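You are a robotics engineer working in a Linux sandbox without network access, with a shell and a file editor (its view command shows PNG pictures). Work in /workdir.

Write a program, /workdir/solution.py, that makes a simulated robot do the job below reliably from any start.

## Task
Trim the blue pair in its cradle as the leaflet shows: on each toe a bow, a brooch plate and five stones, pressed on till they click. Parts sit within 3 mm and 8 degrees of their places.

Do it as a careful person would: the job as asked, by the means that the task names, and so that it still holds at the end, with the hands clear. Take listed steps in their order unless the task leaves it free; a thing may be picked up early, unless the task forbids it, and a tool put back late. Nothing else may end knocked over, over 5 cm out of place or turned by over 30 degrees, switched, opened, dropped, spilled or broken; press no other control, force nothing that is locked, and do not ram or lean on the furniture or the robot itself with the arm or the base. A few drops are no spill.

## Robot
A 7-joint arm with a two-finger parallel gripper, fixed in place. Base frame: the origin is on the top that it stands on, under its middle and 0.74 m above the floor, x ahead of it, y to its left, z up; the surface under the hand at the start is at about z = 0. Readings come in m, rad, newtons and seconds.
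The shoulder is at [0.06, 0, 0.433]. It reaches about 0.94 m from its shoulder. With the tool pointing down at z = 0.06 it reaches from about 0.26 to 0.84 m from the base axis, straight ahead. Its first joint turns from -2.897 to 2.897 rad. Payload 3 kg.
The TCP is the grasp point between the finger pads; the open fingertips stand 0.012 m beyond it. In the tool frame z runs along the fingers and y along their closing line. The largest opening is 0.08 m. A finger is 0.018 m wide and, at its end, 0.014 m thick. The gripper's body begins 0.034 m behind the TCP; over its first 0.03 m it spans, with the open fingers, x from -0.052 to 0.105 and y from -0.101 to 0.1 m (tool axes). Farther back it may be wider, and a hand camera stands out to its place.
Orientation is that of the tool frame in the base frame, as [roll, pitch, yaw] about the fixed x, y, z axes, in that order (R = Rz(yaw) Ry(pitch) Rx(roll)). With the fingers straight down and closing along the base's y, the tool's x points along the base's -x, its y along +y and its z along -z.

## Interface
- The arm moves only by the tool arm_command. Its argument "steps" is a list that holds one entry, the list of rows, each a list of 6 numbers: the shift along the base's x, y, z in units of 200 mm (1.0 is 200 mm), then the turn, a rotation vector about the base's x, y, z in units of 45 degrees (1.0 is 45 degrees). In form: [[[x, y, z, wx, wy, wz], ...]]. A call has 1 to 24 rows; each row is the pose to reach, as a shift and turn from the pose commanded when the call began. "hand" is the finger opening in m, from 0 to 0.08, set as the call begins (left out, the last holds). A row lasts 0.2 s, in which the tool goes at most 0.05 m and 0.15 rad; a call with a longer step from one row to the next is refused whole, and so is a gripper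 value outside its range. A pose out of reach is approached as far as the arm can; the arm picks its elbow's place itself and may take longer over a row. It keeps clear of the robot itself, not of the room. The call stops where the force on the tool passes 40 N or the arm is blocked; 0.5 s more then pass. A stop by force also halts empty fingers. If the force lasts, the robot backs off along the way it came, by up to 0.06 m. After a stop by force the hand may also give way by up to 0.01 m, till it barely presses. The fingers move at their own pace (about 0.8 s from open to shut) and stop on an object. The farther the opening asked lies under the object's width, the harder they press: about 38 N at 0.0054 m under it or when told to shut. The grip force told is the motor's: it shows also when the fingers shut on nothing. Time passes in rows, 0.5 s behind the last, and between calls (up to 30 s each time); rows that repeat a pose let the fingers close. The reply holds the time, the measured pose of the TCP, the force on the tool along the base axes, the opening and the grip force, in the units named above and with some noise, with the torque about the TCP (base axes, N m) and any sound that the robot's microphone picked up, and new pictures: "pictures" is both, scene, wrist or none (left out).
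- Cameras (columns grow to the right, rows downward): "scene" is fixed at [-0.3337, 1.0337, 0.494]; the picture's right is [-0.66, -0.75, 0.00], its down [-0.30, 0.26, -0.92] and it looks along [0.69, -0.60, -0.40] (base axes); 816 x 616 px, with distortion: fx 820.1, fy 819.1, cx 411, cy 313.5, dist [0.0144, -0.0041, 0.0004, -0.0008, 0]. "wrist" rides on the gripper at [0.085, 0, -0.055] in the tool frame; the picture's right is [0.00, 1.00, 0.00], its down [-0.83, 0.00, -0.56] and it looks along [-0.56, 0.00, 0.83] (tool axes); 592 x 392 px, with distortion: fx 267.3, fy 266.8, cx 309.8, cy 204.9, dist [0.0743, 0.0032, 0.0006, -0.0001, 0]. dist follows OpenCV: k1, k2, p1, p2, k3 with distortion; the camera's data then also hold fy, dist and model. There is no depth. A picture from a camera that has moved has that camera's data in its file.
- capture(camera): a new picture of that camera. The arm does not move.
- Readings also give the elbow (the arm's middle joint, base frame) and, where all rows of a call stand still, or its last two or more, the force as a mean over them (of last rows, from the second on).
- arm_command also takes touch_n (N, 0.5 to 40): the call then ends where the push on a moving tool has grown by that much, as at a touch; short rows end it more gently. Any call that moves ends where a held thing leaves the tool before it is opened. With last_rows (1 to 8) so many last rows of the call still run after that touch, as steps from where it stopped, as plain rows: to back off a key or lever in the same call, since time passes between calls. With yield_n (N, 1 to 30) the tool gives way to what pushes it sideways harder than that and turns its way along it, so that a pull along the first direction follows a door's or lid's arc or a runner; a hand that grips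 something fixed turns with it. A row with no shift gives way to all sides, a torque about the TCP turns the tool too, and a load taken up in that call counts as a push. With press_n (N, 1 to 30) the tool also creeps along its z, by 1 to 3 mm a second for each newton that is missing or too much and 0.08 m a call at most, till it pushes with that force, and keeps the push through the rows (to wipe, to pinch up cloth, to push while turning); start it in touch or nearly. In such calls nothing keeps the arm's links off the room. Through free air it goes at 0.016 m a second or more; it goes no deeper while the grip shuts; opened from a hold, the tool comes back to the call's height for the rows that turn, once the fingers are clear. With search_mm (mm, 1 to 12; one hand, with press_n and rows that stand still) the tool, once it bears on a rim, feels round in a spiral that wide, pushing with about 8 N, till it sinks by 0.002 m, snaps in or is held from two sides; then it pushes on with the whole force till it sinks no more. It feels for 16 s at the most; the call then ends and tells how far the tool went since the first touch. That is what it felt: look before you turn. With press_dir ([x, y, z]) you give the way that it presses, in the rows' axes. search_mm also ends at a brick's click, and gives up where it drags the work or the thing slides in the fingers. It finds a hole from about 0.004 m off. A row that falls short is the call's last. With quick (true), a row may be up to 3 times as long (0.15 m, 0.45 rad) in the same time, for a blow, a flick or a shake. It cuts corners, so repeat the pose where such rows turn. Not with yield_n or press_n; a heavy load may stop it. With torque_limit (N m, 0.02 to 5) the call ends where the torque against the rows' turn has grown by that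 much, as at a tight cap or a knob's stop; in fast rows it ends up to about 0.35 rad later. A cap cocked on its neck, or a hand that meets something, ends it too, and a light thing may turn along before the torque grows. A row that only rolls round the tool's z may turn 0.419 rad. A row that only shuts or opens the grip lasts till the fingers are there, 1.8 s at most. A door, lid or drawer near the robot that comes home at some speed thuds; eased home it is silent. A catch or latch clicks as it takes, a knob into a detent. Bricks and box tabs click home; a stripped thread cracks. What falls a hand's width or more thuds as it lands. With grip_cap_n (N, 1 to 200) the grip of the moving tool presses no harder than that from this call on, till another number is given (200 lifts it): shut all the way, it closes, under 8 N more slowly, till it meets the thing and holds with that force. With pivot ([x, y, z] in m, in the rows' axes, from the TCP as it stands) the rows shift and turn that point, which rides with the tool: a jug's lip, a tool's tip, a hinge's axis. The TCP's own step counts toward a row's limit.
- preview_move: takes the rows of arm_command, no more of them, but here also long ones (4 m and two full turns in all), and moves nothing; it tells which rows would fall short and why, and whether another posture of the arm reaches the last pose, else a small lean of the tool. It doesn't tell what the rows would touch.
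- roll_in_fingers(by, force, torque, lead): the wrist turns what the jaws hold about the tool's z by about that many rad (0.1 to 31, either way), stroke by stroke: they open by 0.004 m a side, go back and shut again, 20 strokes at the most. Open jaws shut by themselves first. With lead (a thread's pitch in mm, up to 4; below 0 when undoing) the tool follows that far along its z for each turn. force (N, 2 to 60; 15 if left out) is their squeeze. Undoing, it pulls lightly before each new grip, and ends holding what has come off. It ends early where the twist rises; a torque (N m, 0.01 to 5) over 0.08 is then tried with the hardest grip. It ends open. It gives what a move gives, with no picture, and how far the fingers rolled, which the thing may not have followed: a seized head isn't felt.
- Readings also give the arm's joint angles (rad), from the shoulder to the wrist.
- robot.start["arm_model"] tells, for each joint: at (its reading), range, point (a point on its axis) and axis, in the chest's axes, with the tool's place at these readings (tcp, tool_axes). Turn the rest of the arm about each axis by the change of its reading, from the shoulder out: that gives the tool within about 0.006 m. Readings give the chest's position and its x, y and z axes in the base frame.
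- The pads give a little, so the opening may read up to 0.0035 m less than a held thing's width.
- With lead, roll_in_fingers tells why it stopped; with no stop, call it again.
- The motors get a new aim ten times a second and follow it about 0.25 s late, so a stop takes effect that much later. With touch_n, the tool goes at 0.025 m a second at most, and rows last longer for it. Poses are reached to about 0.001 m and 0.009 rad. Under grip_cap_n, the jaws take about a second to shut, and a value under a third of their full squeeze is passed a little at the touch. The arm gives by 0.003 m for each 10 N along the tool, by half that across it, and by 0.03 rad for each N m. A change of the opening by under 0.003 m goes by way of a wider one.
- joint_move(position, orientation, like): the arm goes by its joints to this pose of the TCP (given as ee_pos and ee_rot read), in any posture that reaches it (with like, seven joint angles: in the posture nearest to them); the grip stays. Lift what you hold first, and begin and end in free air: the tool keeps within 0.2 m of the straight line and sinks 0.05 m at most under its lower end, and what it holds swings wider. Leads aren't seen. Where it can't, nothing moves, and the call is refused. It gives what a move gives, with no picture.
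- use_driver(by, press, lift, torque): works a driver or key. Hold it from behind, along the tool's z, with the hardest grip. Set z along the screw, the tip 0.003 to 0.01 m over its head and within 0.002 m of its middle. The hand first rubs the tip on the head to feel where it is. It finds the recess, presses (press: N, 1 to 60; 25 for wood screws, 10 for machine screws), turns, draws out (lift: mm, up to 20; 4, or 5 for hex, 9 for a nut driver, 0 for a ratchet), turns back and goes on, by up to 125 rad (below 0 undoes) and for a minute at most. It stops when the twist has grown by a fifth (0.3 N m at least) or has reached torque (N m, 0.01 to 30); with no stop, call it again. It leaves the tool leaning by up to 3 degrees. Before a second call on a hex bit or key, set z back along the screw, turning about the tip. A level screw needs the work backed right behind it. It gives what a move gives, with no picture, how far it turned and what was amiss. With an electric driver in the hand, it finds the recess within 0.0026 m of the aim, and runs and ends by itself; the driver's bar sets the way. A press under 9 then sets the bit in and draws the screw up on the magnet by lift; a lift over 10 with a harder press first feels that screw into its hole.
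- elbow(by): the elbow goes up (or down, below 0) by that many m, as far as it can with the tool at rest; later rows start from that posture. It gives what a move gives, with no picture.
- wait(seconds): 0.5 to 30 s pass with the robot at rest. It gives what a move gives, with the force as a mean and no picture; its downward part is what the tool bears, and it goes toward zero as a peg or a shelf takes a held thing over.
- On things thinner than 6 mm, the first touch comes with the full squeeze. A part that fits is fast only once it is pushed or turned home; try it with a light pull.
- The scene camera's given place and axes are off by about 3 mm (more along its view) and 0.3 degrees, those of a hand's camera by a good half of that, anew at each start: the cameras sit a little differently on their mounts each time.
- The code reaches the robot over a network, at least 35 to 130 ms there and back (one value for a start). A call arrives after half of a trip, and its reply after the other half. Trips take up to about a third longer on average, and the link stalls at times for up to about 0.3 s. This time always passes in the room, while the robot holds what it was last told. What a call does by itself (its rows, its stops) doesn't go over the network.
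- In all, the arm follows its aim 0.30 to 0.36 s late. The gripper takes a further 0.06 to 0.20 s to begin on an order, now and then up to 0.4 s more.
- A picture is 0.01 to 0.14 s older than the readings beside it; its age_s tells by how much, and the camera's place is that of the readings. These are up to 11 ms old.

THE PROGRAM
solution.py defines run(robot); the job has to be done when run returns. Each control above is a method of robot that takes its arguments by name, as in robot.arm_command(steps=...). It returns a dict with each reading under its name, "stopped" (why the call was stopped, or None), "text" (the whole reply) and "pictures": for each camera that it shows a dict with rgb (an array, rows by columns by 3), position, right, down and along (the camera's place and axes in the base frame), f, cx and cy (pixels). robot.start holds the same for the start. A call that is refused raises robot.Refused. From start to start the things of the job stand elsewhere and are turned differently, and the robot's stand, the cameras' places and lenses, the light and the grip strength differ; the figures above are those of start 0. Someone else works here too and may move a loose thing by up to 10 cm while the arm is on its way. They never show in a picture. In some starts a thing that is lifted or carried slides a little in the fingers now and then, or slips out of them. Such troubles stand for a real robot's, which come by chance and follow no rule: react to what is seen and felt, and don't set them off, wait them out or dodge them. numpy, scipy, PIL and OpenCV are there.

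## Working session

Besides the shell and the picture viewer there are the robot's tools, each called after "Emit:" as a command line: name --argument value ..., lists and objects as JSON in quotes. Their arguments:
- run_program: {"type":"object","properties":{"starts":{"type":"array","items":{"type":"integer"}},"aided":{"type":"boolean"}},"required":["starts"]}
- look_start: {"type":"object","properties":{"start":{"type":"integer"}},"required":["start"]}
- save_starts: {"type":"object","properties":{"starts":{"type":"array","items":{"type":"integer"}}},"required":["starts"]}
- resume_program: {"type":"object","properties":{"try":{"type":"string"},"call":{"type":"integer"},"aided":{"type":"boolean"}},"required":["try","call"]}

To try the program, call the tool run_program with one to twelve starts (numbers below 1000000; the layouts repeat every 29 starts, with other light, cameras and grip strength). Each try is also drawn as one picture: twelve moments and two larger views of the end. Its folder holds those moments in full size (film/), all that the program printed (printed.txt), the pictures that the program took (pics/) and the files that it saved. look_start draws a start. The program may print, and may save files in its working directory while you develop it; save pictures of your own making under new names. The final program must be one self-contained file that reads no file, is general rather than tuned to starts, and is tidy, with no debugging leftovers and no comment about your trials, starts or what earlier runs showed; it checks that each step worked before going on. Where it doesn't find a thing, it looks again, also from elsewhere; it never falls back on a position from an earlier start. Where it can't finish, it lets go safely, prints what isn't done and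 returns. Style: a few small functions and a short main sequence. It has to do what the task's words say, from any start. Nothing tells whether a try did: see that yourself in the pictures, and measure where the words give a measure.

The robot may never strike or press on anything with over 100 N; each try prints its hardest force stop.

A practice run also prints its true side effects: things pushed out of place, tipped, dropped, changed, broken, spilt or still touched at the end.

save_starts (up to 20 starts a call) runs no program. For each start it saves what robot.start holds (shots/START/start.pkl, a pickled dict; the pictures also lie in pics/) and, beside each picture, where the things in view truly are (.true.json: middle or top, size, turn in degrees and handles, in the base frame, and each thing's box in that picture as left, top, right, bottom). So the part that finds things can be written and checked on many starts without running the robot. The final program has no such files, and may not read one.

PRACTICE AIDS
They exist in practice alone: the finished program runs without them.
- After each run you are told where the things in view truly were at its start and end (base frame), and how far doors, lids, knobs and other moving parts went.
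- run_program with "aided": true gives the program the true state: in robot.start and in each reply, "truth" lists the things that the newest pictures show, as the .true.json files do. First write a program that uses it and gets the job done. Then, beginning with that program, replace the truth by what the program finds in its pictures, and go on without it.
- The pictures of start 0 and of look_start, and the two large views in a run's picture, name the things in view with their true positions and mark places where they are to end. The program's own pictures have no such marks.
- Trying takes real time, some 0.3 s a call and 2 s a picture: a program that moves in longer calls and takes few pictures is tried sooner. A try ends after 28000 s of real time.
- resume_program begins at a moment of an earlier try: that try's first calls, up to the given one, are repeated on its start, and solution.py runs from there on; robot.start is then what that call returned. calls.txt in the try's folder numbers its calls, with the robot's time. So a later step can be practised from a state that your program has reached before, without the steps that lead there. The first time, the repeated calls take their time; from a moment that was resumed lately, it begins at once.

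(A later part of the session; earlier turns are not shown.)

```bash
cd /workdir; for s in 84 69 79; do echo "=== $s"; grep -E "DROP|SETBACK|leaning_pose|locate|DONE|pick |FAILED" runs/030_start$s/out.txt | cut -c1-190; done
```

```text
=== 84
[22 66] explore DONE (85s)
[33 114] locate ('right shoe', [408.6, -277.4, 9.0, 144.3, 0.0, 0.0]) 
[40 126] pick ([86.8, 3.3, 32.5, -0.8, -0.1, 0.0], 'w', 49.6, 'polar', [-40.0, 359.0, 67.0, 183.0, -0.0, 0.0], 'grip', 25.3) 
[53 152] do_step DONE 1 right shoe (5s)
[60 163] locate ('left shoe', [198.0, -271.6, 9.0, -54.8, 0.0, 0.0]) (2s)
[66 174] pick ([85.6, -3.3, 32.8, 0.8, -0.3, 0.0], 'w', 49.6, 'polar', [-62.0, 391.0, 66.0, 8.0, -0.0, -0.0], 'grip', 24.4) 
[81 202] do_step DONE 2 right shoe (6s)
[85 211] locate ('bow', [643.0, 319.0, 21.0, 134.7, 0.0, 0.0]) 
[92 221] pick ([0.0, 0.1, 13.0, -90.0, -0.1, 0.0], 'w', 15.2, 'polar', [29.0, 665.0, 60.0, 16.0, -0.0, 0.0], 'grip', 24.9) 
[103 241] do_step DONE 3 bow on the left shoe (2s)
[107 248] locate ('bow', [690.6, 270.0, 21.0, 134.8, 0.0, 0.0]) 
[113 259] pick ([-0.0, -0.6, 13.2, -90.0, -0.2, 0.0], 'w', 15.0, 'polar', [23.0, 687.0, 59.0, 22.0, -0.0, 0.0], 'grip', 25.3) 
[115 261] DROP bow [588.1, 128.4, 54.0, 135.0, -0.0, 0.1] 5 12
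[117 264] SETBACK in seat the bow has slipped out
[131 316] locate ('bow', [588.5, 128.7, 9.0, 134.8, 0.0, 0.0]) 
[131 316] SETBACK in pick the hand finds no room to grip the bow
[133 319] SETBACK in pick the hand finds no room to grip the pink stone
[147 394] locate ('bow', [588.6, 128.2, 9.0, 134.8, 0.0, 0.0]) 
[147 394] SETBACK in pick the hand finds no room to grip the bow
[149 397] SETBACK in pick the hand finds no room to grip the pink stone
[178 498] locate ('bow', [588.2, 128.8, 9.0, 134.6, 0.0, 0.0]) 
[178 498] SETBACK in pick the hand finds no room to grip the bow
[180 502] SETBACK in pick the hand finds no room to grip the pink stone
[194 571] locate ('bow', [588.5, 128.5, 9.0, 134.7, 0.0, 0.0]) 
[194 571] SETBACK in pick the hand finds no room to grip the bow
[196 574] SETBACK in pick the hand finds no room to grip the pink stone
[210 647] locate ('bow', [588.6, 128.6, 9.0, 134.8, 0.0, 0.0]) 
[210 647] SETBACK in pick the hand finds no room to grip the bow
[212 650] SETBACK in pick the hand finds no room to grip the pink stone
=== 69
[23 66] explore DONE (86s)
[34 114] locate ('right shoe', [312.0, 0.3, 9.0, 0.2, 0.0, 0.0]) (2s)
[40 125] pick ([86.1, 3.3, 32.2, -0.8, 0.1, -0.0], 'w', 49.9, 'polar', [1.0, 339.0, 66.0, -1.0, 0.0, -0.0], 'grip', 29.1) 
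[49 142] do_step DONE 1 right shoe (6s)
[57 153] locate ('left shoe', [405.0, -160.5, 9.0, -168.2, 0.0, 0.0]) (2s)
[65 168] pick ([86.3, -3.3, 32.1, 0.8, -0.0, 0.0], 'w', 49.7, 'polar', [-34.0, 314.0, 67.0, -134.0, 0.0, 0.0], 'grip', 29.0) 
[67 173] DROP left shoe [372.2, 104.2, 51.0, -58.6, -0.1, -0.1] 15 25
[69 175] SETBACK in seat the left shoe has slipped out
[86 232] locate ('left shoe', [372.3, 104.9, 31.6, -60.2, 7.7, -2.6]) 
[92 242] pick ([85.7, -3.3, 31.7, 0.8, 0.1, -0.0], 'w', 49.9, 'polar', [4.0, 357.0, 78.0, -64.0, 8.0, -3.0], 'grip', 29.0) 
[102 259] do_step DONE 2 right shoe (42s)
[107 268] locate ('bow', [229.8, 580.5, 21.0, -179.9, 0.0, 0.0]) 
[112 277] pick ([0.0, 0.4, 13.2, -90.0, -0.0, 0.0], 'w', 14.6, 'polar', [74.0, 604.0, 59.0, 17.0, 0.0, -0.0], 'grip', 29.0) 
[129 315] do_step DONE 3 bow on the left shoe (4s)
[133 322] locate ('bow', [297.9, 580.6, 21.0, 0.1, 0.0, 0.0]) 
[139 332] pick ([0.0, 0.1, 13.6, 90.0, 0.2, 0.0], 'w', 15.0, 'polar', [68.0, 628.0, 60.0, 23.0, 0.0, 0.0], 'grip', 29.5) 
[141 334] DROP bow [309.5, 476.6, 44.5, 1.8, 0.3, 0.2] 3 12
[143 337] SETBACK in seat the bow has slipped out
[157 391] locate ('bow', [302.9, 473.1, 9.0, 179.6, 0.0, 0.0]) 
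[162 400] pick ([-0.1, 0.0, 13.4, 180.0, 0.1, 0.0], 'w', 72.8, 'polar', [63.0, 532.0, 48.0, -63.0, 0.0, 0.0], 'grip', 29.0) 
[164 403] DROP bow [317.5, 274.7, 101.5, -179.4, 0.1, -0.2] 7 9
[166 406] SETBACK in seat the bow has slipped out
[180 458] locate ('bow', [317.8, 275.4, 71.4, 2.3, 0.0, 0.0]) 
[185 469] pick ([0.0, 0.4, 13.1, 90.0, -0.1, 0.0], 'w', 14.8, 'polar', [47.0, 377.0, 110.0, 45.0, -0.0, 0.0], 'grip', 29.0) 
[190 478] do_step DONE 4 bow on the right shoe (46s)
[194 486] locate ('brooch plate', [372.3, 580.6, 21.0, 0.1, 0.0, 0.0]) 
[200 498] pick ([-0.2, -0.0, 10.1, 0.0, 0.1, 0.0], 'w', 36.9, 'polar', [62.0, 659.0, 56.0, -62.0, 0.0, -0.0], 'grip', 28.4) 
[203 501] DROP brooch plate [381.2, 408.0, 105.0, 35.6, 0.1, 0.2] 6 16
[205 505] SETBACK in seat the brooch plate has slipped out
[226 573]    fit leaning_pose [0.2, 0.7, 7.7, 0.2, -19.1, -1.2] q0.63
[226 573]    fit leaning_pose [-3.6, 0.7, 6.5, 0.2, -41.5, -0.9] q0.51
[226 573]    fit leaning_pose [4.0, 0.7, 6.5, 0.2, 10.7, -1.2] q0.63
[226 573]    fit leaning_pose [0.2, 4.4, 6.3, 10.0, -16.3, -32.7] q0.63
[226 573]    fit leaning_pose [0.2, -3.2, 6.9, -9.5, -16.7, 29.5] q0.64
[226 573]    fit leaning_pose [-1.8, 0.9, -2.3, 0.3, -19.2, -1.4] q0.63
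[226 573]    fit leaning_pose [-0.3, 1.0, -3.1, 0.3, -43.0, -0.0] q0.50
[226 573]    fit leaning_pose [-2.7, 0.9, -1.1, 0.2, 10.6, -1.2] q0.63
[226 573]    fit leaning_pose [-1.8, -0.3, -2.5, 9.9, -16.4, -32.5] q0.63
[226 573]    fit leaning_pose [-1.8, 2.0, -1.5, -9.5, -16.8, 29.1] q0.65
[226 573]    fit leaning_pose [-3.7, 1.2, -12.3, 0.2, -19.2, -1.3] q0.62
[226 573]    fit leaning_pose [-0.7, 1.4, -8.0, -0.2, -15.6, 0.7] q0.43
[226 573]    fit leaning_pose [-9.3, 1.2, -8.8, 0.2, 10.7, -1.1] q0.64
[226 573]    fit leaning_pose [-3.7, -5.1, -11.3, 10.0, -16.4, -32.6] q0.64
[226 573]    fit leaning_pose [-3.7, 7.2, -10.0, -9.4, -16.8, 29.2] q0.67
[226 573]    fit leaning_pose [-5.7, 1.5, -22.2, 0.5, -19.0, -2.1] q0.65
[226 573]    fit leaning_pose [2.0, 0.9, -11.7, 2.9, 7.2, 0.6] q0.27
[226 573]    fit leaning_pose [-16.0, 1.5, -16.4, 0.3, 10.7, -1.5] q0.64
[226 573]    fit leaning_pose [-1.1, -3.6, -9.8, -0.6, 6.5, -1.8] q0.21
[226 573]    fit leaning_pose [-4.3, 11.4, -15.8, 1.6, -4.6, 14.6] q0.35
[226 573]    fit leaning_pose [-3.2, -0.6, 7.6, 0.2, -19.2, -1.3] q0.63
[226 573]    fit leaning_pose [-6.4, -0.6, 4.6, 0.2, -46.7, -0.5] q0.54
[226 573]    fit leaning_pose [1.0, -0.6, 8.2, 0.2, 10.7, -1.2] q0.63
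[226 573]    fit leaning_pose [-3.2, 3.3, 6.9, 10.0, -16.4, -32.5] q0.64
[226 573]    fit leaning_pose [-3.2, -4.4, 6.3, -9.4, -16.6, 29.4] q0.66
[226 573]    fit leaning_pose [-1.8, 0.9, -2.3, 0.3, -19.2, -1.4] q0.63
[226 573]    fit leaning_pose [-0.3, 1.0, -3.1, 0.3, -43.0, -0.0] q0.50
[226 573]    fit leaning_pose [-2.7, 0.9, -1.1, 0.2, 10.6, -1.2] q0.63
[226 573]    fit leaning_pose [-1.8, -0.3, -2.5, 9.9, -16.4, -32.5] q0.63
[226 573]    fit leaning_pose [-1.8, 2.0, -1.5, -9.5, -16.8, 29.1] q0.65
[226 573]    fit leaning_pose [-0.3, 2.5, -12.3, 0.2, -19.1, -1.3] q0.63
[226 573]    fit leaning_pose [5.2, 2.6, -10.3, 0.6, -36.4, -0.9] q0.46
[226 573]    fit leaning_pose [-6.4, 2.5, -10.5, 0.2, 10.7, -1.2] q0.63
[226 573]    fit leaning_pose [-0.3, -3.9, -11.9, 10.0, -16.4, -32.5] q0.65
[226 573]    fit leaning_pose [-0.3, 8.3, -9.4, -9.5, -16.8, 29.4] q0.64
[226 573]    fit leaning_pose [1.2, 4.1, -22.2, 0.1, -19.2, -0.9] q0.66
[226 573]    fit leaning_pose [10.2, 4.2, -16.8, 0.4, -26.7, -1.0] q0.49
[226 573]    fit leaning_pose [-10.1, 4.1, -19.8, 0.2, 10.8, -1.1] q0.63
[226 573]    fit leaning_pose [1.1, -7.7, -21.3, 6.7, -13.2, -25.5] q0.59
[226 573]    fit leaning_pose [1.2, 14.7, -17.2, -9.0, -17.2, 28.3] q0.68
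[226 573]    fit leaning_pose [-2.8, -1.6, 7.6, 0.2, -19.1, -1.4] q0.63
[226 573]    fit leaning_pose [-6.2, -1.6, 5.0, 0.2, -43.5, -0.7] q0.52
[226 573]    fit leaning_pose [1.4, -1.6, 8.0, 0.2, 10.6, -1.3] q0.63
[226 573]    fit leaning_pose [-2.8, 2.4, 7.4, 9.9, -16.3, -32.5] q0.62
[226 573]    fit leaning_pose [-2.8, -5.2, 5.8, -9.5, -16.8, 29.4] q0.64
[226 573]    fit leaning_pose [-1.5, -3.3, -2.3, 0.3, -19.2, -1.7] q0.63
[226 573]    fit leaning_pose [-0.8, -3.3, -2.4, 0.6, -38.0, -0.7] q0.45
[226 573]    fit leaning_pose [-2.5, -3.3, -1.2, 0.2, 10.7, -1.2] q0.62
[226 573]    fit leaning_pose [-1.5, -4.0, -0.3, 9.9, -16.3, -32.5] q0.63
[226 573]    fit leaning_pose [-1.5, -1.7, -3.6, -9.5, -16.7, 29.5] q0.65
[226 573]    fit leaning_pose [-0.3, -5.0, -12.3, 0.3, -19.1, -1.7] q0.63
[226 573]    fit leaning_pose [4.1, -4.7, -9.1, -0.3, -26.9, -0.8] q0.43
[226 573]    fit leaning_pose [-6.4, -4.9, -10.5, 0.3, 10.6, -1.4] q0.63
[226 573]    fit leaning_pose [-0.3, -10.4, -8.2, 9.9, -16.4, -32.3] q0.64
[226 573]    fit leaning_pose [-0.3, 2.0, -13.1, -7.2, -15.0, 25.6] q0.60
[226 573]    fit leaning_pose [0.3, -6.2, -19.8, -0.9, 2.1, -2.0] q0.46
[226 573]    fit leaning_pose [9.3, -6.1, -15.7, -1.7, -20.8, -2.1] q0.42
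[226 573]    fit leaning_pose [-10.4, -6.6, -19.8, 0.6, 10.1, -1.7] q0.66
[226 573]    fit leaning_pose [0.6, -16.3, -15.3, 3.4, -6.7, -31.8] q0.52
[226 573]    fit leaning_pose [0.8, 3.6, -15.0, 0.3, -3.2, -3.8] q0.28
[226 573]    fit leaning_pose [0.1, -0.4, 2.0, -4.0, -7.8, 10.3] q0.19
[226 573]    fit leaning_pose [-0.5, 0.2, -3.8, 6.6, 31.9, 7.6] q0.17
[226 573]    fit leaning_pose [1.1, -2.1, 1.6, 0.6, 21.3, 0.5] q0.19
[226 573]    fit leaning_pose [-0.3, 0.3, 1.0, -2.4, -9.3, -15.0] q0.17
[226 573]    fit leaning_pose [-1.4, 0.3, -0.2, 0.3, -7.1, 23.7] q0.19
[226 573]    fit leaning_pose [1.4, -1.8, 4.8, -7.2, -14.8, 11.8] q0.17
[226 573]    fit leaning_pose [2.5, 1.1, -1.3, 7.6, 19.0, 11.5] q0.13
[226 573]    fit leaning_pose [5.1, -2.8, 4.1, 3.0, 13.4, -1.7] q0.18
[226 573]    fit leaning_pose [-0.1, -1.0, 2.7, 0.9, -15.0, -20.1] q0.18
[226 573]    fit leaning_pose [-4.4, 4.2, -4.4, -2.0, -9.6, 24.5] q0.19
[226 573]    fit leaning_pose [0.9, -0.2, 3.7, -4.6, -19.8, 7.5] q0.17
[226 573]    fit leaning_pose [-0.4, 0.7, -5.4, 3.0, 36.4, 14.5] q0.15
[226 573]    fit leaning_pose [5.5, -2.6, 4.3, -1.6, 8.4, 1.8] q0.16
[226 573]    fit leaning_pose [1.5, 1.5, 4.7, 3.1, -20.9, -19.5] q0.17
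[226 573]    fit leaning_pose [-2.1, 1.8, -0.9, -7.0, -5.9, 20.9] q0.14
[226 573]    fit leaning_pose [-1.9, 1.0, -1.0, -3.1, -22.4, 4.4] q0.18
[226 573]    fit leaning_pose [2.0, 0.8, -2.9, -8.4, -35.9, 15.6] q0.15
[226 573]    fit leaning_pose [-3.6, 0.6, -0.7, -1.7, 8.5, 1.6] q0.20
[226 573]    fit leaning_pose [-1.3, 0.4, 0.7, 9.0, -19.7, -25.9] q0.16
[226 573]    fit leaning_pose [-1.9, 1.4, 0.1, -9.4, -6.4, 15.8] q0.12
[226 573]    fit leaning_pose [-0.6, -0.7, 0.1, -2.0, -9.8, 4.7] q0.15
[226 573]    fit leaning_pose [-0.3, 0.6, -6.6, -4.3, 24.3, 0.5] q0.14
[226 573]    fit leaning_pose [-2.3, 0.7, -0.6, 1.4, 20.4, 1.2] q0.17
[226 573]    fit leaning_pose [-1.6, -2.1, -0.9, -1.6, -11.2, -17.8] q0.14
[226 573]    fit leaning_pose [-1.0, -0.5, -0.6, -0.6, -0.7, 15.6] q0.13
[226 573]    fit leaning_pose [0.7, -0.7, 2.2, -1.7, -14.9, 2.7] q0.14
[226 573]    fit leaning_pose [1.1, 0.4, -2.7, -0.9, 33.5, 0.5] q0.14
[226 573]    fit leaning_pose [-0.3, -0.6, 0.5, 2.0, 15.3, -0.5] q0.14
[226 573]    fit leaning_pose [-1.6, -0.3, -1.8, -3.3, -11.2, -22.1] q0.12
[226 573]    fit leaning_pose [-0.0, -0.6, 0.3, -5.4, -7.1, 23.1] q0.15
[226 573]    fit leaning_pose [2.5, 0.8, 5.6, -0.6, -21.1, 0.9] q0.19
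[226 573]    fit leaning_pose [1.5, 0.5, -5.6, 2.9, 36.8, 8.1] q0.12
[226 573]    fit leaning_pose [3.5, 0.3, 2.9, 1.2, 9.5, -0.5] q0.17
[226 573]    fit leaning_pose [0.6, 2.0, 2.4, 7.4, -18.2, -24.4] q0.18
[226 573]    fit leaning_pose [-1.3, 1.5, -0.7, -6.8, -0.7, 13.3] q0.12
[226 573]    fit leaning_pose [-1.0, 1.8, -1.0, -3.0, -22.3, 5.1] q0.18
[226 573]    fit leaning_pose [-0.4, -0.4, 0.1, -12.9, 20.9, 17.1] q0.07
[226 573]    fit leaning_pose [-2.2, 0.7, -0.9, -1.2, 8.3, 1.3] q0.18
[226 573]    fit leaning_pose [1.5, 2.6, 2.2, 4.9, -23.5, -20.5] q0.18
[226 573]    fit leaning_pose [-1.3, 1.9, -0.3, -10.5, -0.3, 14.1] q0.11
[226 573] leaning_pose ('brooch plate', [376.2, 388.8, 18.7, 42.2, -19.3, -1.4], 19, 0.7) (6s)
[226 573] locate ('brooch plate', [376.2, 388.8, 18.7, 42.2, -19.3, -1.4]) (8s)
[231 588] SETBACK in pick the fingers met something above the brooch plate
[251 657]    fit leaning_pose [0.4, 1.4, 7.6, -0.0, -20.8, 0.2] q0.61
[251 657]    fit leaning_pose [-3.2, 1.5, 6.5, 0.9, -38.9, -0.2] q0.44
[251 657]    fit leaning_pose [4.2, 1.4, 6.4, -0.0, 9.0, 0.1] q0.62
[251 657]    fit leaning_pose [0.4, 5.0, 5.9, 10.6, -18.0, -31.2] q0.65
[251 657]    fit leaning_pose [0.4, -2.6, 7.3, -10.4, -18.0, 30.8] q0.65
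[251 657]    fit leaning_pose [-1.4, 1.6, -2.2, 0.2, -20.8, -0.5] q0.60
[251 657]    fit leaning_pose [0.1, 1.7, -3.0, 1.0, -37.9, -0.0] q0.42
[251 657]    fit leaning_pose [-2.4, 1.6, -1.3, -0.1, 9.1, 0.2] q0.63
[251 657]    fit leaning_pose [-1.5, 0.2, -2.8, 10.7, -18.0, -31.3] q0.63
[251 657]    fit leaning_pose [-1.5, 2.5, -1.2, -10.5, -17.9, 31.1] q0.64
[251 657]    fit leaning_pose [-3.3, 1.8, -12.3, 0.1, -20.8, -0.2] q0.62
[251 657]    fit leaning_pose [2.3, 1.7, -11.5, 0.3, -29.5, -0.3] q0.40
[251 657]    fit leaning_pose [-9.0, 1.8, -9.0, -0.1, 9.0, 0.3] q0.62
[251 657]    fit leaning_pose [-3.3, -4.5, -11.5, 10.6, -17.9, -31.1] q0.62
[251 657]    fit leaning_pose [-3.3, 7.7, -9.7, -10.6, -17.9, 31.5] q0.65
[251 657]    fit leaning_pose [-5.1, 2.1, -22.2, 0.6, -20.7, -1.1] q0.65
[251 657]    fit leaning_pose [2.9, 1.2, -8.6, 5.4, 7.0, -9.9] q0.23
[251 657]    fit leaning_pose [-15.5, 2.0, -16.7, -0.1, 9.1, -0.0] q0.63
[251 657]    fit leaning_pose [-2.6, -4.4, -12.8, 4.5, -5.2, -4.8] q0.19
[251 657]    fit leaning_pose [-4.5, 12.8, -17.1, -1.4, -9.2, 18.4] q0.43
[251 657]    fit leaning_pose [-0.5, -2.1, 7.6, -0.0, -20.8, -0.0] q0.62
[251 657]    fit leaning_pose [-4.0, -2.0, 6.0, 0.9, -37.8, -0.4] q0.41
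[251 657]    fit leaning_pose [3.4, -2.1, 6.9, -0.1, 9.0, 0.1] q0.60
[251 657]    fit leaning_pose [-0.5, 2.0, 7.7, 10.7, -18.0, -31.5] q0.63
[251 657]    fit leaning_pose [-0.5, -5.6, 5.6, -10.5, -17.9, 31.2] q0.62
[251 657]    fit leaning_pose [0.8, -0.4, -2.3, -0.1, -20.9, 0.3] q0.62
[251 657]    fit leaning_pose [2.2, -0.3, -2.0, 0.8, -39.3, -0.5] q0.45
[251 657]    fit leaning_pose [-0.5, -0.4, -2.4, -0.1, 9.0, 0.2] q0.61
[251 657]    fit leaning_pose [0.8, -1.5, -1.8, 10.7, -18.0, -31.4] q0.63
[251 657]    fit leaning_pose [0.8, 0.8, -2.2, -10.3, -18.0, 30.4] q0.62
[251 657]    fit leaning_pose [2.1, 1.3, -12.3, -0.1, -20.8, 0.1] q0.64
[251 657]    fit leaning_pose [7.7, 1.2, -9.6, 0.2, -38.0, -0.1] q0.42
[251 657]    fit leaning_pose [-4.4, 1.3, -11.7, -0.1, 9.0, 0.1] q0.63
[251 657]    fit leaning_pose [2.1, -5.0, -11.2, 10.6, -17.9, -31.2] q0.63
[251 657]    fit leaning_pose [2.1, 7.2, -9.9, -10.4, -17.9, 30.7] q0.63
[251 657]    fit leaning_pose [3.3, 3.0, -22.2, 0.1, -20.7, -0.1] q0.63
[251 657]    fit leaning_pose [12.1, 3.0, -15.8, -0.3, -28.3, -0.0] q0.43
[251 657]    fit leaning_pose [-8.2, 3.0, -20.9, -0.1, 9.1, 0.0] q0.63
[251 657]    fit leaning_pose [3.3, -8.6, -20.8, 9.6, -17.8, -30.0] q0.62
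[251 657]    fit leaning_pose [3.3, 13.7, -17.7, -10.6, -17.8, 31.7] q0.66
[251 657]    fit leaning_pose [0.0, -3.1, 7.6, -0.1, -20.9, 0.2] q0.63
[251 657]    fit leaning_pose [-3.5, -3.1, 6.2, 0.9, -37.2, -0.0] q0.40
[251 657]    fit leaning_pose [3.9, -3.1, 6.6, -0.1, 9.0, 0.1] q0.61
[251 657]    fit leaning_pose [0.0, 1.1, 8.1, 10.6, -18.0, -31.2] q0.64
[251 657]    fit leaning_pose [0.0, -6.5, 5.1, -10.4, -18.0, 30.5] q0.60
< truncated lines 209-1018 >
...hing above the brooch plate
[355 960]    fit leaning_pose [-0.0, 1.1, 9.9, -6.1, -30.1, 3.0] q0.68
[355 960]    fit leaning_pose [-1.0, 1.3, 4.0, -5.0, -31.3, 8.5] q0.32
[355 960]    fit leaning_pose [4.9, 1.1, 8.5, -5.3, -0.6, 0.2] q0.66
[355 960]    fit leaning_pose [-0.0, 5.8, 8.0, 11.2, -28.7, -31.3] q0.65
[355 960]    fit leaning_pose [-0.0, -4.0, 9.0, -21.1, -23.1, 35.7] q0.66
[355 960]    fit leaning_pose [1.9, 0.3, -0.1, -6.1, -30.1, 3.1] q0.66
[355 960]    fit leaning_pose [-3.7, 0.6, 5.8, -5.3, -21.2, 6.7] q0.38
[355 960]    fit leaning_pose [1.7, 0.4, -1.1, -5.3, -0.7, 0.4] q0.67
[355 960]    fit leaning_pose [2.0, 0.3, -0.3, 11.2, -28.7, -31.3] q0.68
[355 960]    fit leaning_pose [2.0, 0.4, 0.1, -21.0, -23.1, 35.6] q0.67
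[355 960]    fit leaning_pose [4.0, -0.4, -10.0, -6.1, -30.3, 3.5] q0.67
[355 960]    fit leaning_pose [3.0, -0.2, -1.8, -5.8, -23.4, 5.1] q0.38
[355 960]    fit leaning_pose [-1.6, -0.4, -10.7, -5.2, -0.5, 0.1] q0.65
[355 960]    fit leaning_pose [3.9, -5.3, -8.5, 11.2, -28.7, -31.4] q0.67
[355 960]    fit leaning_pose [3.9, 4.7, -8.9, -20.8, -23.0, 35.0] q0.66
[355 960]    fit leaning_pose [4.2, -0.8, -16.4, -6.2, -12.4, -0.5] q0.40
[355 960]    fit leaning_pose [9.4, -0.9, -9.2, -5.5, -21.0, 5.0] q0.39
[355 960]    fit leaning_pose [-4.9, -1.1, -20.3, -5.2, -1.2, 0.3] q0.66
[355 960]    fit leaning_pose [5.9, -10.7, -16.7, 9.9, -28.9, -28.9] q0.62
[355 960]    fit leaning_pose [4.0, 6.9, -13.5, -7.8, -0.8, 28.8] q0.37
[355 960]    fit leaning_pose [2.3, -1.8, 9.9, -6.1, -30.2, 3.1] q0.66
[355 960]    fit leaning_pose [1.0, -0.4, 1.4, 0.2, -5.3, 5.6] q0.34
[355 960]    fit leaning_pose [6.9, -1.8, 7.4, -5.2, -0.4, -0.2] q0.66
[355 960]    fit leaning_pose [2.3, 3.4, 9.4, 11.4, -29.0, -31.1] q0.66
[355 960]    fit leaning_pose [2.3, -6.5, 7.7, -20.8, -23.0, 35.1] q0.65
[355 960]    fit leaning_pose [1.9, 0.3, -0.1, -6.1, -30.1, 3.1] q0.66
[355 960]    fit leaning_pose [-3.7, 0.6, 5.8, -5.3, -21.2, 6.7] q0.38
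[355 960]    fit leaning_pose [1.7, 0.4, -1.1, -5.3, -0.7, 0.4] q0.67
[355 960]    fit leaning_pose [2.0, 0.3, -0.3, 11.2, -28.7, -31.3] q0.68
[355 960]    fit leaning_pose [2.0, 0.4, 0.1, -21.0, -23.1, 35.6] q0.67
[355 960]    fit leaning_pose [1.6, 2.5, -10.1, -6.1, -30.3, 3.3] q0.66
[355 960]    fit leaning_pose [0.3, 2.3, -1.9, -3.9, -15.7, 7.5] q0.36
[355 960]    fit leaning_pose [-3.6, 2.4, -9.5, -5.2, -0.5, 0.1] q0.65
[355 960]    fit leaning_pose [1.6, -2.9, -9.9, 11.2, -28.7, -31.3] q0.66
[355 960]    fit leaning_pose [1.6, 7.2, -7.5, -20.9, -23.0, 35.4] q0.65
[355 960]    fit leaning_pose [1.2, 4.6, -20.0, -6.0, -30.2, 2.9] q0.66
[355 960]    fit leaning_pose [4.7, 4.2, -9.8, -3.5, -10.6, 5.2] q0.33
[355 960]    fit leaning_pose [-8.9, 4.6, -17.9, -5.3, -0.4, 0.2] q0.67
[355 960]    fit leaning_pose [1.2, -5.9, -19.6, 9.3, -29.0, -27.4] q0.63
[355 960]    fit leaning_pose [1.2, 13.9, -15.0, -20.8, -23.0, 34.9] q0.64
[355 960]    fit leaning_pose [0.9, 1.3, 9.8, -6.1, -30.4, 3.3] q0.67
[355 960]    fit leaning_pose [-0.5, 2.4, 1.0, -0.5, -4.9, 4.7] q0.33
[355 960]    fit leaning_pose [5.7, 1.2, 8.2, -5.3, -0.6, 0.2] q0.65
[355 960]    fit leaning_pose [0.8, 6.0, 7.9, 11.2, -28.8, -31.2] q0.67
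[355 960]    fit leaning_pose [0.9, -3.9, 9.2, -20.8, -23.0, 35.2] q0.66
[355 960]    fit leaning_pose [-1.0, 0.6, -0.1, -6.1, -30.2, 3.2] q0.67
[355 960]    fit leaning_pose [2.1, 0.9, -3.6, -6.1, -40.5, 7.4] q0.36
[355 960]    fit leaning_pose [-0.9, 0.6, 0.5, -5.3, -0.5, 0.2] q0.66
[355 960]    fit leaning_pose [-1.0, 0.5, -0.4, 11.2, -28.6, -31.6] q0.67
[355 960]    fit leaning_pose [-1.0, 0.6, 0.2, -20.9, -23.0, 35.2] q0.66
[355 960]    fit leaning_pose [-2.9, 0.0, -10.1, -5.9, -30.3, 2.8] q0.67
[355 960]    fit leaning_pose [5.1, 0.3, -13.0, -5.5, -36.8, 8.0] q0.33
[355 960]    fit leaning_pose [-7.5, -0.0, -7.2, -5.2, -0.3, 0.1] q0.67
[355 960]    fit leaning_pose [-2.9, -5.0, -8.7, 11.3, -28.5, -31.9] q0.65
[355 960]    fit leaning_pose [-2.6, 6.2, -9.6, -17.8, -23.6, 30.6] q0.48
[355 960]    fit leaning_pose [-3.8, -0.8, -16.1, -3.7, -30.9, -5.1] q0.35
[355 960]    fit leaning_pose [2.9, -1.1, -0.8, -2.5, -5.3, -32.5] q0.15
[355 960]    fit leaning_pose [-14.2, -0.6, -15.0, -5.1, -0.8, -0.3] q0.66
[355 960]    fit leaning_pose [1.8, -0.8, -3.6, -1.5, -1.5, -1.1] q0.21
[355 960]    fit leaning_pose [-0.2, 2.9, -6.3, -3.5, -11.4, 5.3] q0.15
[355 960]    fit leaning_pose [-0.7, 3.3, -2.4, 0.1, -4.6, -0.2] q0.15
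[355 960]    fit leaning_pose [6.9, -1.5, -2.6, -0.5, -20.6, 5.6] q0.11
[355 960]    fit leaning_pose [0.1, 2.7, 1.9, 1.7, -14.7, -14.1] q0.17
[355 960]    fit leaning_pose [-0.9, 3.4, -1.3, 5.3, -16.1, -11.9] q0.16
[355 960]    fit leaning_pose [-1.0, 3.8, 0.9, 0.1, 0.2, 23.8] q0.13
[355 960]    fit leaning_pose [-3.4, 3.0, 5.2, -6.9, 9.7, -10.9] q0.23
[355 960]    fit leaning_pose [-3.2, 3.2, 2.6, -3.7, -7.9, -11.7] q0.23
[355 960]    fit leaning_pose [-0.5, 4.5, 1.5, -9.1, -5.7, 24.0] q0.17
[355 960]    fit leaning_pose [-2.0, 5.7, 1.2, 1.5, -25.0, -1.9] q0.13
[355 960]    fit leaning_pose [-3.4, 0.1, 6.0, -1.1, 12.0, 18.2] q0.22
[355 960]    fit leaning_pose [0.4, 0.1, -4.9, -7.0, 7.7, -9.5] q0.22
[355 960]    fit leaning_pose [2.1, 0.7, -3.4, -7.0, -16.8, -9.7] q0.21
[355 960]    fit leaning_pose [-1.1, 0.4, -4.1, -10.3, 5.3, 15.7] q0.20
[355 960]    fit leaning_pose [1.3, -2.2, -4.3, 0.6, -23.7, -8.3] q0.17
[355 960]    fit leaning_pose [0.3, 2.6, -3.8, -1.1, 12.3, 17.9] q0.23
[355 960]    fit leaning_pose [-0.1, -1.1, -5.7, -12.3, 17.5, -10.4] q0.17
[355 960]    fit leaning_pose [-1.5, 0.5, 0.4, -7.7, -0.7, -13.4] q0.14
[355 960]    fit leaning_pose [-4.3, -0.3, -8.9, -12.4, -2.7, 7.6] q0.15
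[355 960]    fit leaning_pose [4.1, -5.5, -10.1, 1.7, -23.7, -0.6] q0.15
[355 960]    fit leaning_pose [-0.1, 1.4, -3.0, -0.8, 21.3, 12.2] q0.16
[355 960]    fit leaning_pose [-7.8, 1.4, 7.2, -3.4, 1.0, -8.0] q0.16
[355 960]    fit leaning_pose [-2.0, -1.6, 5.0, 7.1, -1.5, -16.9] q0.20
[355 960]    fit leaning_pose [-4.7, 1.5, 11.0, -5.2, 9.9, 3.6] q0.11
[355 960]    fit leaning_pose [-4.8, 1.9, 8.5, 1.4, 16.2, -25.6] q0.14
[355 960]    fit leaning_pose [1.1, -0.2, 2.9, 11.0, 19.7, 12.4] q0.21
[355 960]    fit leaning_pose [-5.8, 0.0, 4.4, -3.2, 3.2, -8.3] q0.14
[355 960]    fit leaning_pose [-6.6, -1.5, 9.2, -4.5, 11.7, -19.3] q0.35
[355 960]    fit leaning_pose [-3.8, 0.3, 6.3, -4.6, 17.0, 1.6] q0.14
[355 960]    fit leaning_pose [-10.4, 3.6, 7.9, 6.1, 1.2, -12.6] q0.13
[355 960]    fit leaning_pose [-2.9, -3.5, 7.4, 11.4, 22.4, -4.1] q0.21
[355 960]    fit leaning_pose [1.1, -2.3, -3.4, -0.3, 6.5, -5.7] q0.16
[355 960]    fit leaning_pose [-2.5, -3.3, -0.1, 10.2, -17.4, -0.7] q0.13
[355 960]    fit leaning_pose [-1.8, -1.4, -3.8, 1.5, -1.5, -0.3] q0.10
[355 960]    fit leaning_pose [-1.8, -2.4, 2.1, 2.5, 4.9, -16.1] q0.12
[355 960]    fit leaning_pose [0.7, 0.2, -3.7, 0.0, -8.5, 5.4] q0.16
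[355 960]    fit leaning_pose [5.6, 2.9, -2.4, -18.5, 25.4, -14.5] q0.15
[355 960]    fit leaning_pose [10.2, -2.6, 2.4, -4.0, 12.6, -15.9] q0.23
[355 960]    fit leaning_pose [-1.9, -2.0, 0.7, 6.1, -9.5, 15.6] q0.12
[355 960]    fit leaning_pose [0.3, 1.9, -3.5, -8.0, -5.8, -6.3] q0.08
[355 960]    fit leaning_pose [-1.6, -1.3, -3.4, 9.9, -11.2, 6.1] q0.12
[355 960] leaning_pose ('brooch plate', [230.8, 264.7, 21.0, -1.0, -30.2, 3.5], 30, 0.71) (6s)
[355 960] locate ('brooch plate', [230.8, 264.7, 21.0, -1.0, -30.2, 3.5]) (8s)
[360 972] SETBACK in pick the fingers met something above the brooch plate
[382 1044]    fit leaning_pose [-2.9, 0.8, 10.5, -5.9, -31.3, 2.5] q0.71
[382 1044]    fit leaning_pose [-4.3, 0.9, 4.2, -7.4, -42.3, 5.9] q0.40
[382 1044]    fit leaning_pose [2.8, 0.8, 10.6, -5.2, -1.5, -0.0] q0.71
[382 1044]    fit leaning_pose [-2.9, 5.9, 8.7, 12.0, -29.6, -31.8] q0.72
[382 1044]    fit leaning_pose [-2.9, -4.4, 9.4, -21.2, -24.1, 34.5] q0.71
[382 1044]    fit leaning_pose [-0.6, 0.1, 0.6, -6.0, -31.5, 2.9] q0.73
[382 1044]    fit leaning_pose [2.8, 0.2, -3.6, -7.3, -42.6, 5.6] q0.38
[382 1044]    fit leaning_pose [-0.3, 0.2, 0.8, -5.1, -1.7, 0.0] q0.72
[382 1044]    fit leaning_pose [-0.6, 0.4, 0.4, 12.1, -29.8, -31.6] q0.73
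[382 1044]    fit leaning_pose [-0.6, -0.1, 0.5, -21.5, -24.0, 35.4] q0.72
[382 1044]    fit leaning_pose [1.6, -0.5, -9.4, -6.0, -31.5, 2.8] q0.73
[382 1044]    fit leaning_pose [0.5, -0.4, -2.4, -5.1, -22.1, 6.5] q0.37
[382 1044]    fit leaning_pose [-3.3, -0.5, -8.9, -5.0, -1.4, -0.3] q0.73
[382 1044]    fit leaning_pose [1.6, -5.1, -7.9, 12.0, -29.8, -31.7] q0.73
[382 1044]    fit leaning_pose [1.6, 4.3, -8.4, -21.6, -24.1, 35.5] q0.71
[382 1044]    fit leaning_pose [2.2, -1.1, -16.8, -5.4, -17.0, -0.2] q0.44
[382 1044]    fit leaning_pose [7.3, -1.0, -9.7, -5.4, -22.1, 4.8] q0.40
[382 1044]    fit leaning_pose [-6.3, -1.1, -18.7, -5.2, -1.6, 0.1] q0.72
[382 1044]    fit leaning_pose [3.9, -10.6, -16.3, 12.0, -29.6, -32.4] q0.74
[382 1044]    fit leaning_pose [3.5, 8.1, -16.5, -19.4, -23.4, 30.6] q0.48
[382 1044]    fit leaning_pose [-2.1, 0.4, 10.5, 1.7, -2.4, -31.4] q0.71
[382 1044]    fit leaning_pose [-7.1, 0.5, 8.1, 1.8, -31.8, -32.2] q0.73
[382 1044]    fit leaning_pose [3.5, 0.5, 10.1, 2.0, 27.5, -30.2] q0.73
[382 1044]    fit leaning_pose [-0.9, 3.2, 3.8, 8.3, -9.7, -13.9] q0.30
[382 1044]    fit leaning_pose [-2.0, -4.9, 9.3, 0.3, -3.1, -1.5] q0.73
[382 1044]    fit leaning_pose [0.1, 0.6, 0.5, 1.8, -2.5, -31.5] q0.72
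[382 1044]    fit leaning_pose [-0.2, 0.7, 0.5, 1.8, -31.8, -32.2] q0.72
[382 1044]    fit leaning_pose [0.3, 0.7, 0.4, 2.1, 27.2, -30.4] q0.73
[382 1044]    fit leaning_pose [0.3, -2.6, -3.4, 2.7, -2.0, -42.8] q0.38
[382 1044]    fit leaning_pose [0.1, 0.3, 0.8, 0.3, -3.2, -1.5] q0.73
[382 1044]    fit leaning_pose [2.2, 0.8, -9.4, 1.8, -2.5, -31.4] q0.73
[382 1044]    fit leaning_pose [6.6, 0.9, -7.1, 1.8, -31.8, -32.1] q0.72
[382 1044]    fit leaning_pose [-2.8, 0.8, -9.3, 2.0, 27.5, -30.4] q0.71
[382 1044]    fit leaning_pose [1.5, 2.5, -1.4, 4.2, -3.8, -10.2] q0.33
[382 1044]    fit leaning_pose [2.2, 5.4, -7.7, 0.4, -3.0, -1.6] q0.72
[382 1044]    fit leaning_pose [4.3, 1.1, -19.4, 1.7, -2.3, -31.4] q0.72
[382 1044]    fit leaning_pose [13.4, 1.1, -14.5, 1.7, -31.7, -32.0] q0.73
[382 1044]    fit leaning_pose [-5.9, 1.1, -19.0, 2.2, 27.0, -30.1] q0.72
[382 1044]    fit leaning_pose [3.6, -2.2, -10.0, 4.2, -3.7, -9.8] q0.33
[382 1044]    fit leaning_pose [4.3, 10.6, -16.2, 0.4, -2.9, -1.4] q0.73
[382 1044]    fit leaning_pose [1.2, 0.7, 10.5, -5.9, -31.3, 2.6] q0.73
[382 1044]    fit leaning_pose [-1.1, 1.6, 3.2, -1.2, -7.0, 5.9] q0.31
[382 1044]    fit leaning_pose [6.3, 0.7, 8.5, -5.1, -1.6, -0.2] q0.72
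[382 1044]    fit leaning_pose [1.2, 5.9, 8.7, 12.0, -29.7, -31.8] q0.74
[382 1044]    fit leaning_pose [1.3, -4.6, 9.4, -21.5, -24.0, 35.5] q0.72
[382 1044]    fit leaning_pose [-0.6, 0.1, 0.6, -6.0, -31.5, 2.9] q0.73
[382 1044]    fit leaning_pose [2.8, 0.2, -3.6, -7.3, -42.6, 5.6] q0.38
[382 1044]    fit leaning_pose [-0.3, 0.2, 0.8, -5.1, -1.7, 0.0] q0.72
[382 1044]    fit leaning_pose [-0.6, 0.4, 0.4, 12.1, -29.8, -31.6] q0.73
[382 1044]    fit leaning_pose [-0.6, -0.1, 0.5, -21.5, -24.0, 35.4] q0.72
[382 1044]    fit leaning_pose [-2.5, -0.4, -9.4, -6.0, -31.4, 2.9] q0.73
[382 1044]    fit leaning_pose [5.6, -0.3, -12.6, -6.4, -38.9, 8.5] q0.39
[382 1044]    fit leaning_pose [-6.9, -0.4, -6.9, -5.1, -1.6, 0.0] q0.71
[382 1044]    fit leaning_pose [-2.6, -5.1, -8.0, 11.8, -29.5, -31.9] q0.73
[382 1044]    fit leaning_pose [-2.4, 5.1, -8.8, -19.5, -24.6, 32.1] q0.57
[382 1044]    fit leaning_pose [-2.8, -0.9, -11.6, -2.7, -33.2, -7.9] q0.32
[382 1044]    fit leaning_pose [5.0, -0.6, -13.3, 2.0, -17.8, -15.6] q0.19
[382 1044]    fit leaning_pose [-13.5, -1.0, -14.6, -5.0, -1.6, -0.5] q0.71
[382 1044]    fit leaning_pose [-1.8, -5.4, -9.9, 3.4, -8.9, -5.1] q0.17
[382 1044]    fit leaning_pose [-1.3, 5.0, -9.6, 0.1, -12.9, 7.6] q0.18
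[382 1044]    fit leaning_pose [-1.2, 3.7, -0.3, -1.2, -13.4, 6.3] q0.18
[382 1044]    fit leaning_pose [-0.4, 4.2, 0.8, 3.8, -12.0, -7.8] q0.13
[382 1044]    fit leaning_pose [-0.2, 4.3, 5.9, 0.4, -14.2, 4.0] q0.19
[382 1044]    fit leaning_pose [0.2, 2.5, -1.3, 5.1, -16.5, -11.2] q0.14
[382 1044]    fit leaning_pose [-1.2, 3.4, 1.4, -2.3, -3.2, 25.5] q0.17
[382 1044]    fit leaning_pose [-3.2, 2.6, 5.7, -7.2, 8.4, -9.7] q0.23
[382 1044]    fit leaning_pose [-3.2, 2.6, 3.4, -3.3, -7.4, -10.6] q0.19
[382 1044]    fit leaning_pose [0.2, 3.5, 1.4, -7.1, -8.2, 23.0] q0.20
[382 1044]    fit leaning_pose [-1.4, 5.4, 1.6, 1.7, -24.4, 0.3] q0.16
[382 1044]    fit leaning_pose [-3.2, -0.4, 6.4, -1.5, 11.4, 19.7] q0.22
[382 1044]    fit leaning_pose [0.6, -0.0, -4.0, -7.2, 8.9, -10.3] q0.21
[382 1044]    fit leaning_pose [2.3, 0.2, -3.1, -7.7, -18.5, -8.3] q0.21
[382 1044]    fit leaning_pose [-0.7, -0.2, -3.9, -11.5, 6.6, 16.0] q0.20
[382 1044]    fit leaning_pose [1.5, -2.0, -3.4, 0.3, -23.6, -8.3] q0.19
[382 1044]    fit leaning_pose [0.5, 1.9, -3.2, -1.5, 12.4, 18.4] q0.21
[382 1044]    fit leaning_pose [0.1, -0.8, -3.8, -11.5, 19.9, -15.3] q0.14
[382 1044]    fit leaning_pose [-1.5, 0.2, 0.7, -7.1, 0.3, -12.9] q0.15
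[382 1044]    fit leaning_pose [-4.8, -0.4, -9.4, -13.3, -2.3, 7.6] q0.17
[382 1044]    fit leaning_pose [0.7, -4.4, -4.9, -8.9, -15.4, -12.6] q0.20
[382 1044]    fit leaning_pose [0.5, 1.4, -4.6, -0.8, 21.7, 16.0] q0.16
[382 1044]    fit leaning_pose [-9.4, 0.5, 8.3, 0.3, 4.1, -4.0] q0.14
[382 1044]    fit leaning_pose [2.8, 1.6, 7.6, 0.8, 13.4, -17.3] q0.36
[382 1044]    fit leaning_pose [-5.1, 1.5, 9.2, -8.7, -2.9, 6.2] q0.12
[382 1044]    fit leaning_pose [1.9, 2.1, 2.1, -0.8, 9.2, -4.8] q0.15
[382 1044]    fit leaning_pose [1.2, 2.9, -1.2, 10.5, 8.0, 14.3] q0.17
[382 1044]    fit leaning_pose [-10.9, 0.5, 8.0, -3.0, 3.4, -7.8] q0.16
[382 1044]    fit leaning_pose [-11.4, -0.7, 9.6, 3.0, 15.0, -17.2] q0.30
[382 1044]    fit leaning_pose [-6.4, 1.8, 9.4, -7.5, 4.4, 7.5] q0.15
[382 1044]    fit leaning_pose [-1.4, -1.2, 3.1, 4.4, 12.5, -10.3] q0.12
[382 1044]    fit leaning_pose [1.0, 1.0, 0.7, 8.4, 12.6, -3.4] q0.17
[382 1044]    fit leaning_pose [-2.0, -0.1, -4.2, -4.8, -16.2, 9.9] q0.15
[382 1044]    fit leaning_pose [-1.5, -0.8, 5.6, -0.9, 13.7, -17.1] q0.31
[382 1044]    fit leaning_pose [-0.9, -1.1, -0.9, 3.6, 15.6, -5.8] q0.15
[382 1044]    fit leaning_pose [-6.3, 1.0, 4.4, 6.1, 10.0, -0.7] q0.12
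[382 1044]    fit leaning_pose [1.9, 0.9, -1.4, 9.0, 7.8, 4.7] q0.18
[382 1044]    fit leaning_pose [-1.8, -2.3, 4.4, -0.7, 28.2, -4.0] q0.13
[382 1044]    fit leaning_pose [4.8, -3.3, 3.2, -9.0, 6.3, -13.3] q0.14
[382 1044]    fit leaning_pose [-1.4, -0.8, 0.5, 3.7, -1.7, 7.8] q0.14
[382 1044]    fit leaning_pose [-4.3, 0.6, 2.1, 6.1, 10.0, 8.1] q0.09
[382 1044]    fit leaning_pose [-2.3, -0.4, -3.2, 13.6, -6.8, 9.8] q0.15
[382 1044] leaning_pose ('brooch plate', [230.8, 264.7, 21.6, 90.7, -2.5, -31.4], 32, 0.74) (6s)
[382 1044] locate ('brooch plate', [230.8, 264.7, 21.6, 90.7, -2.5, -31.4]) (9s)
[388 1058] SETBACK in pick the fingers met something above the brooch plate
```

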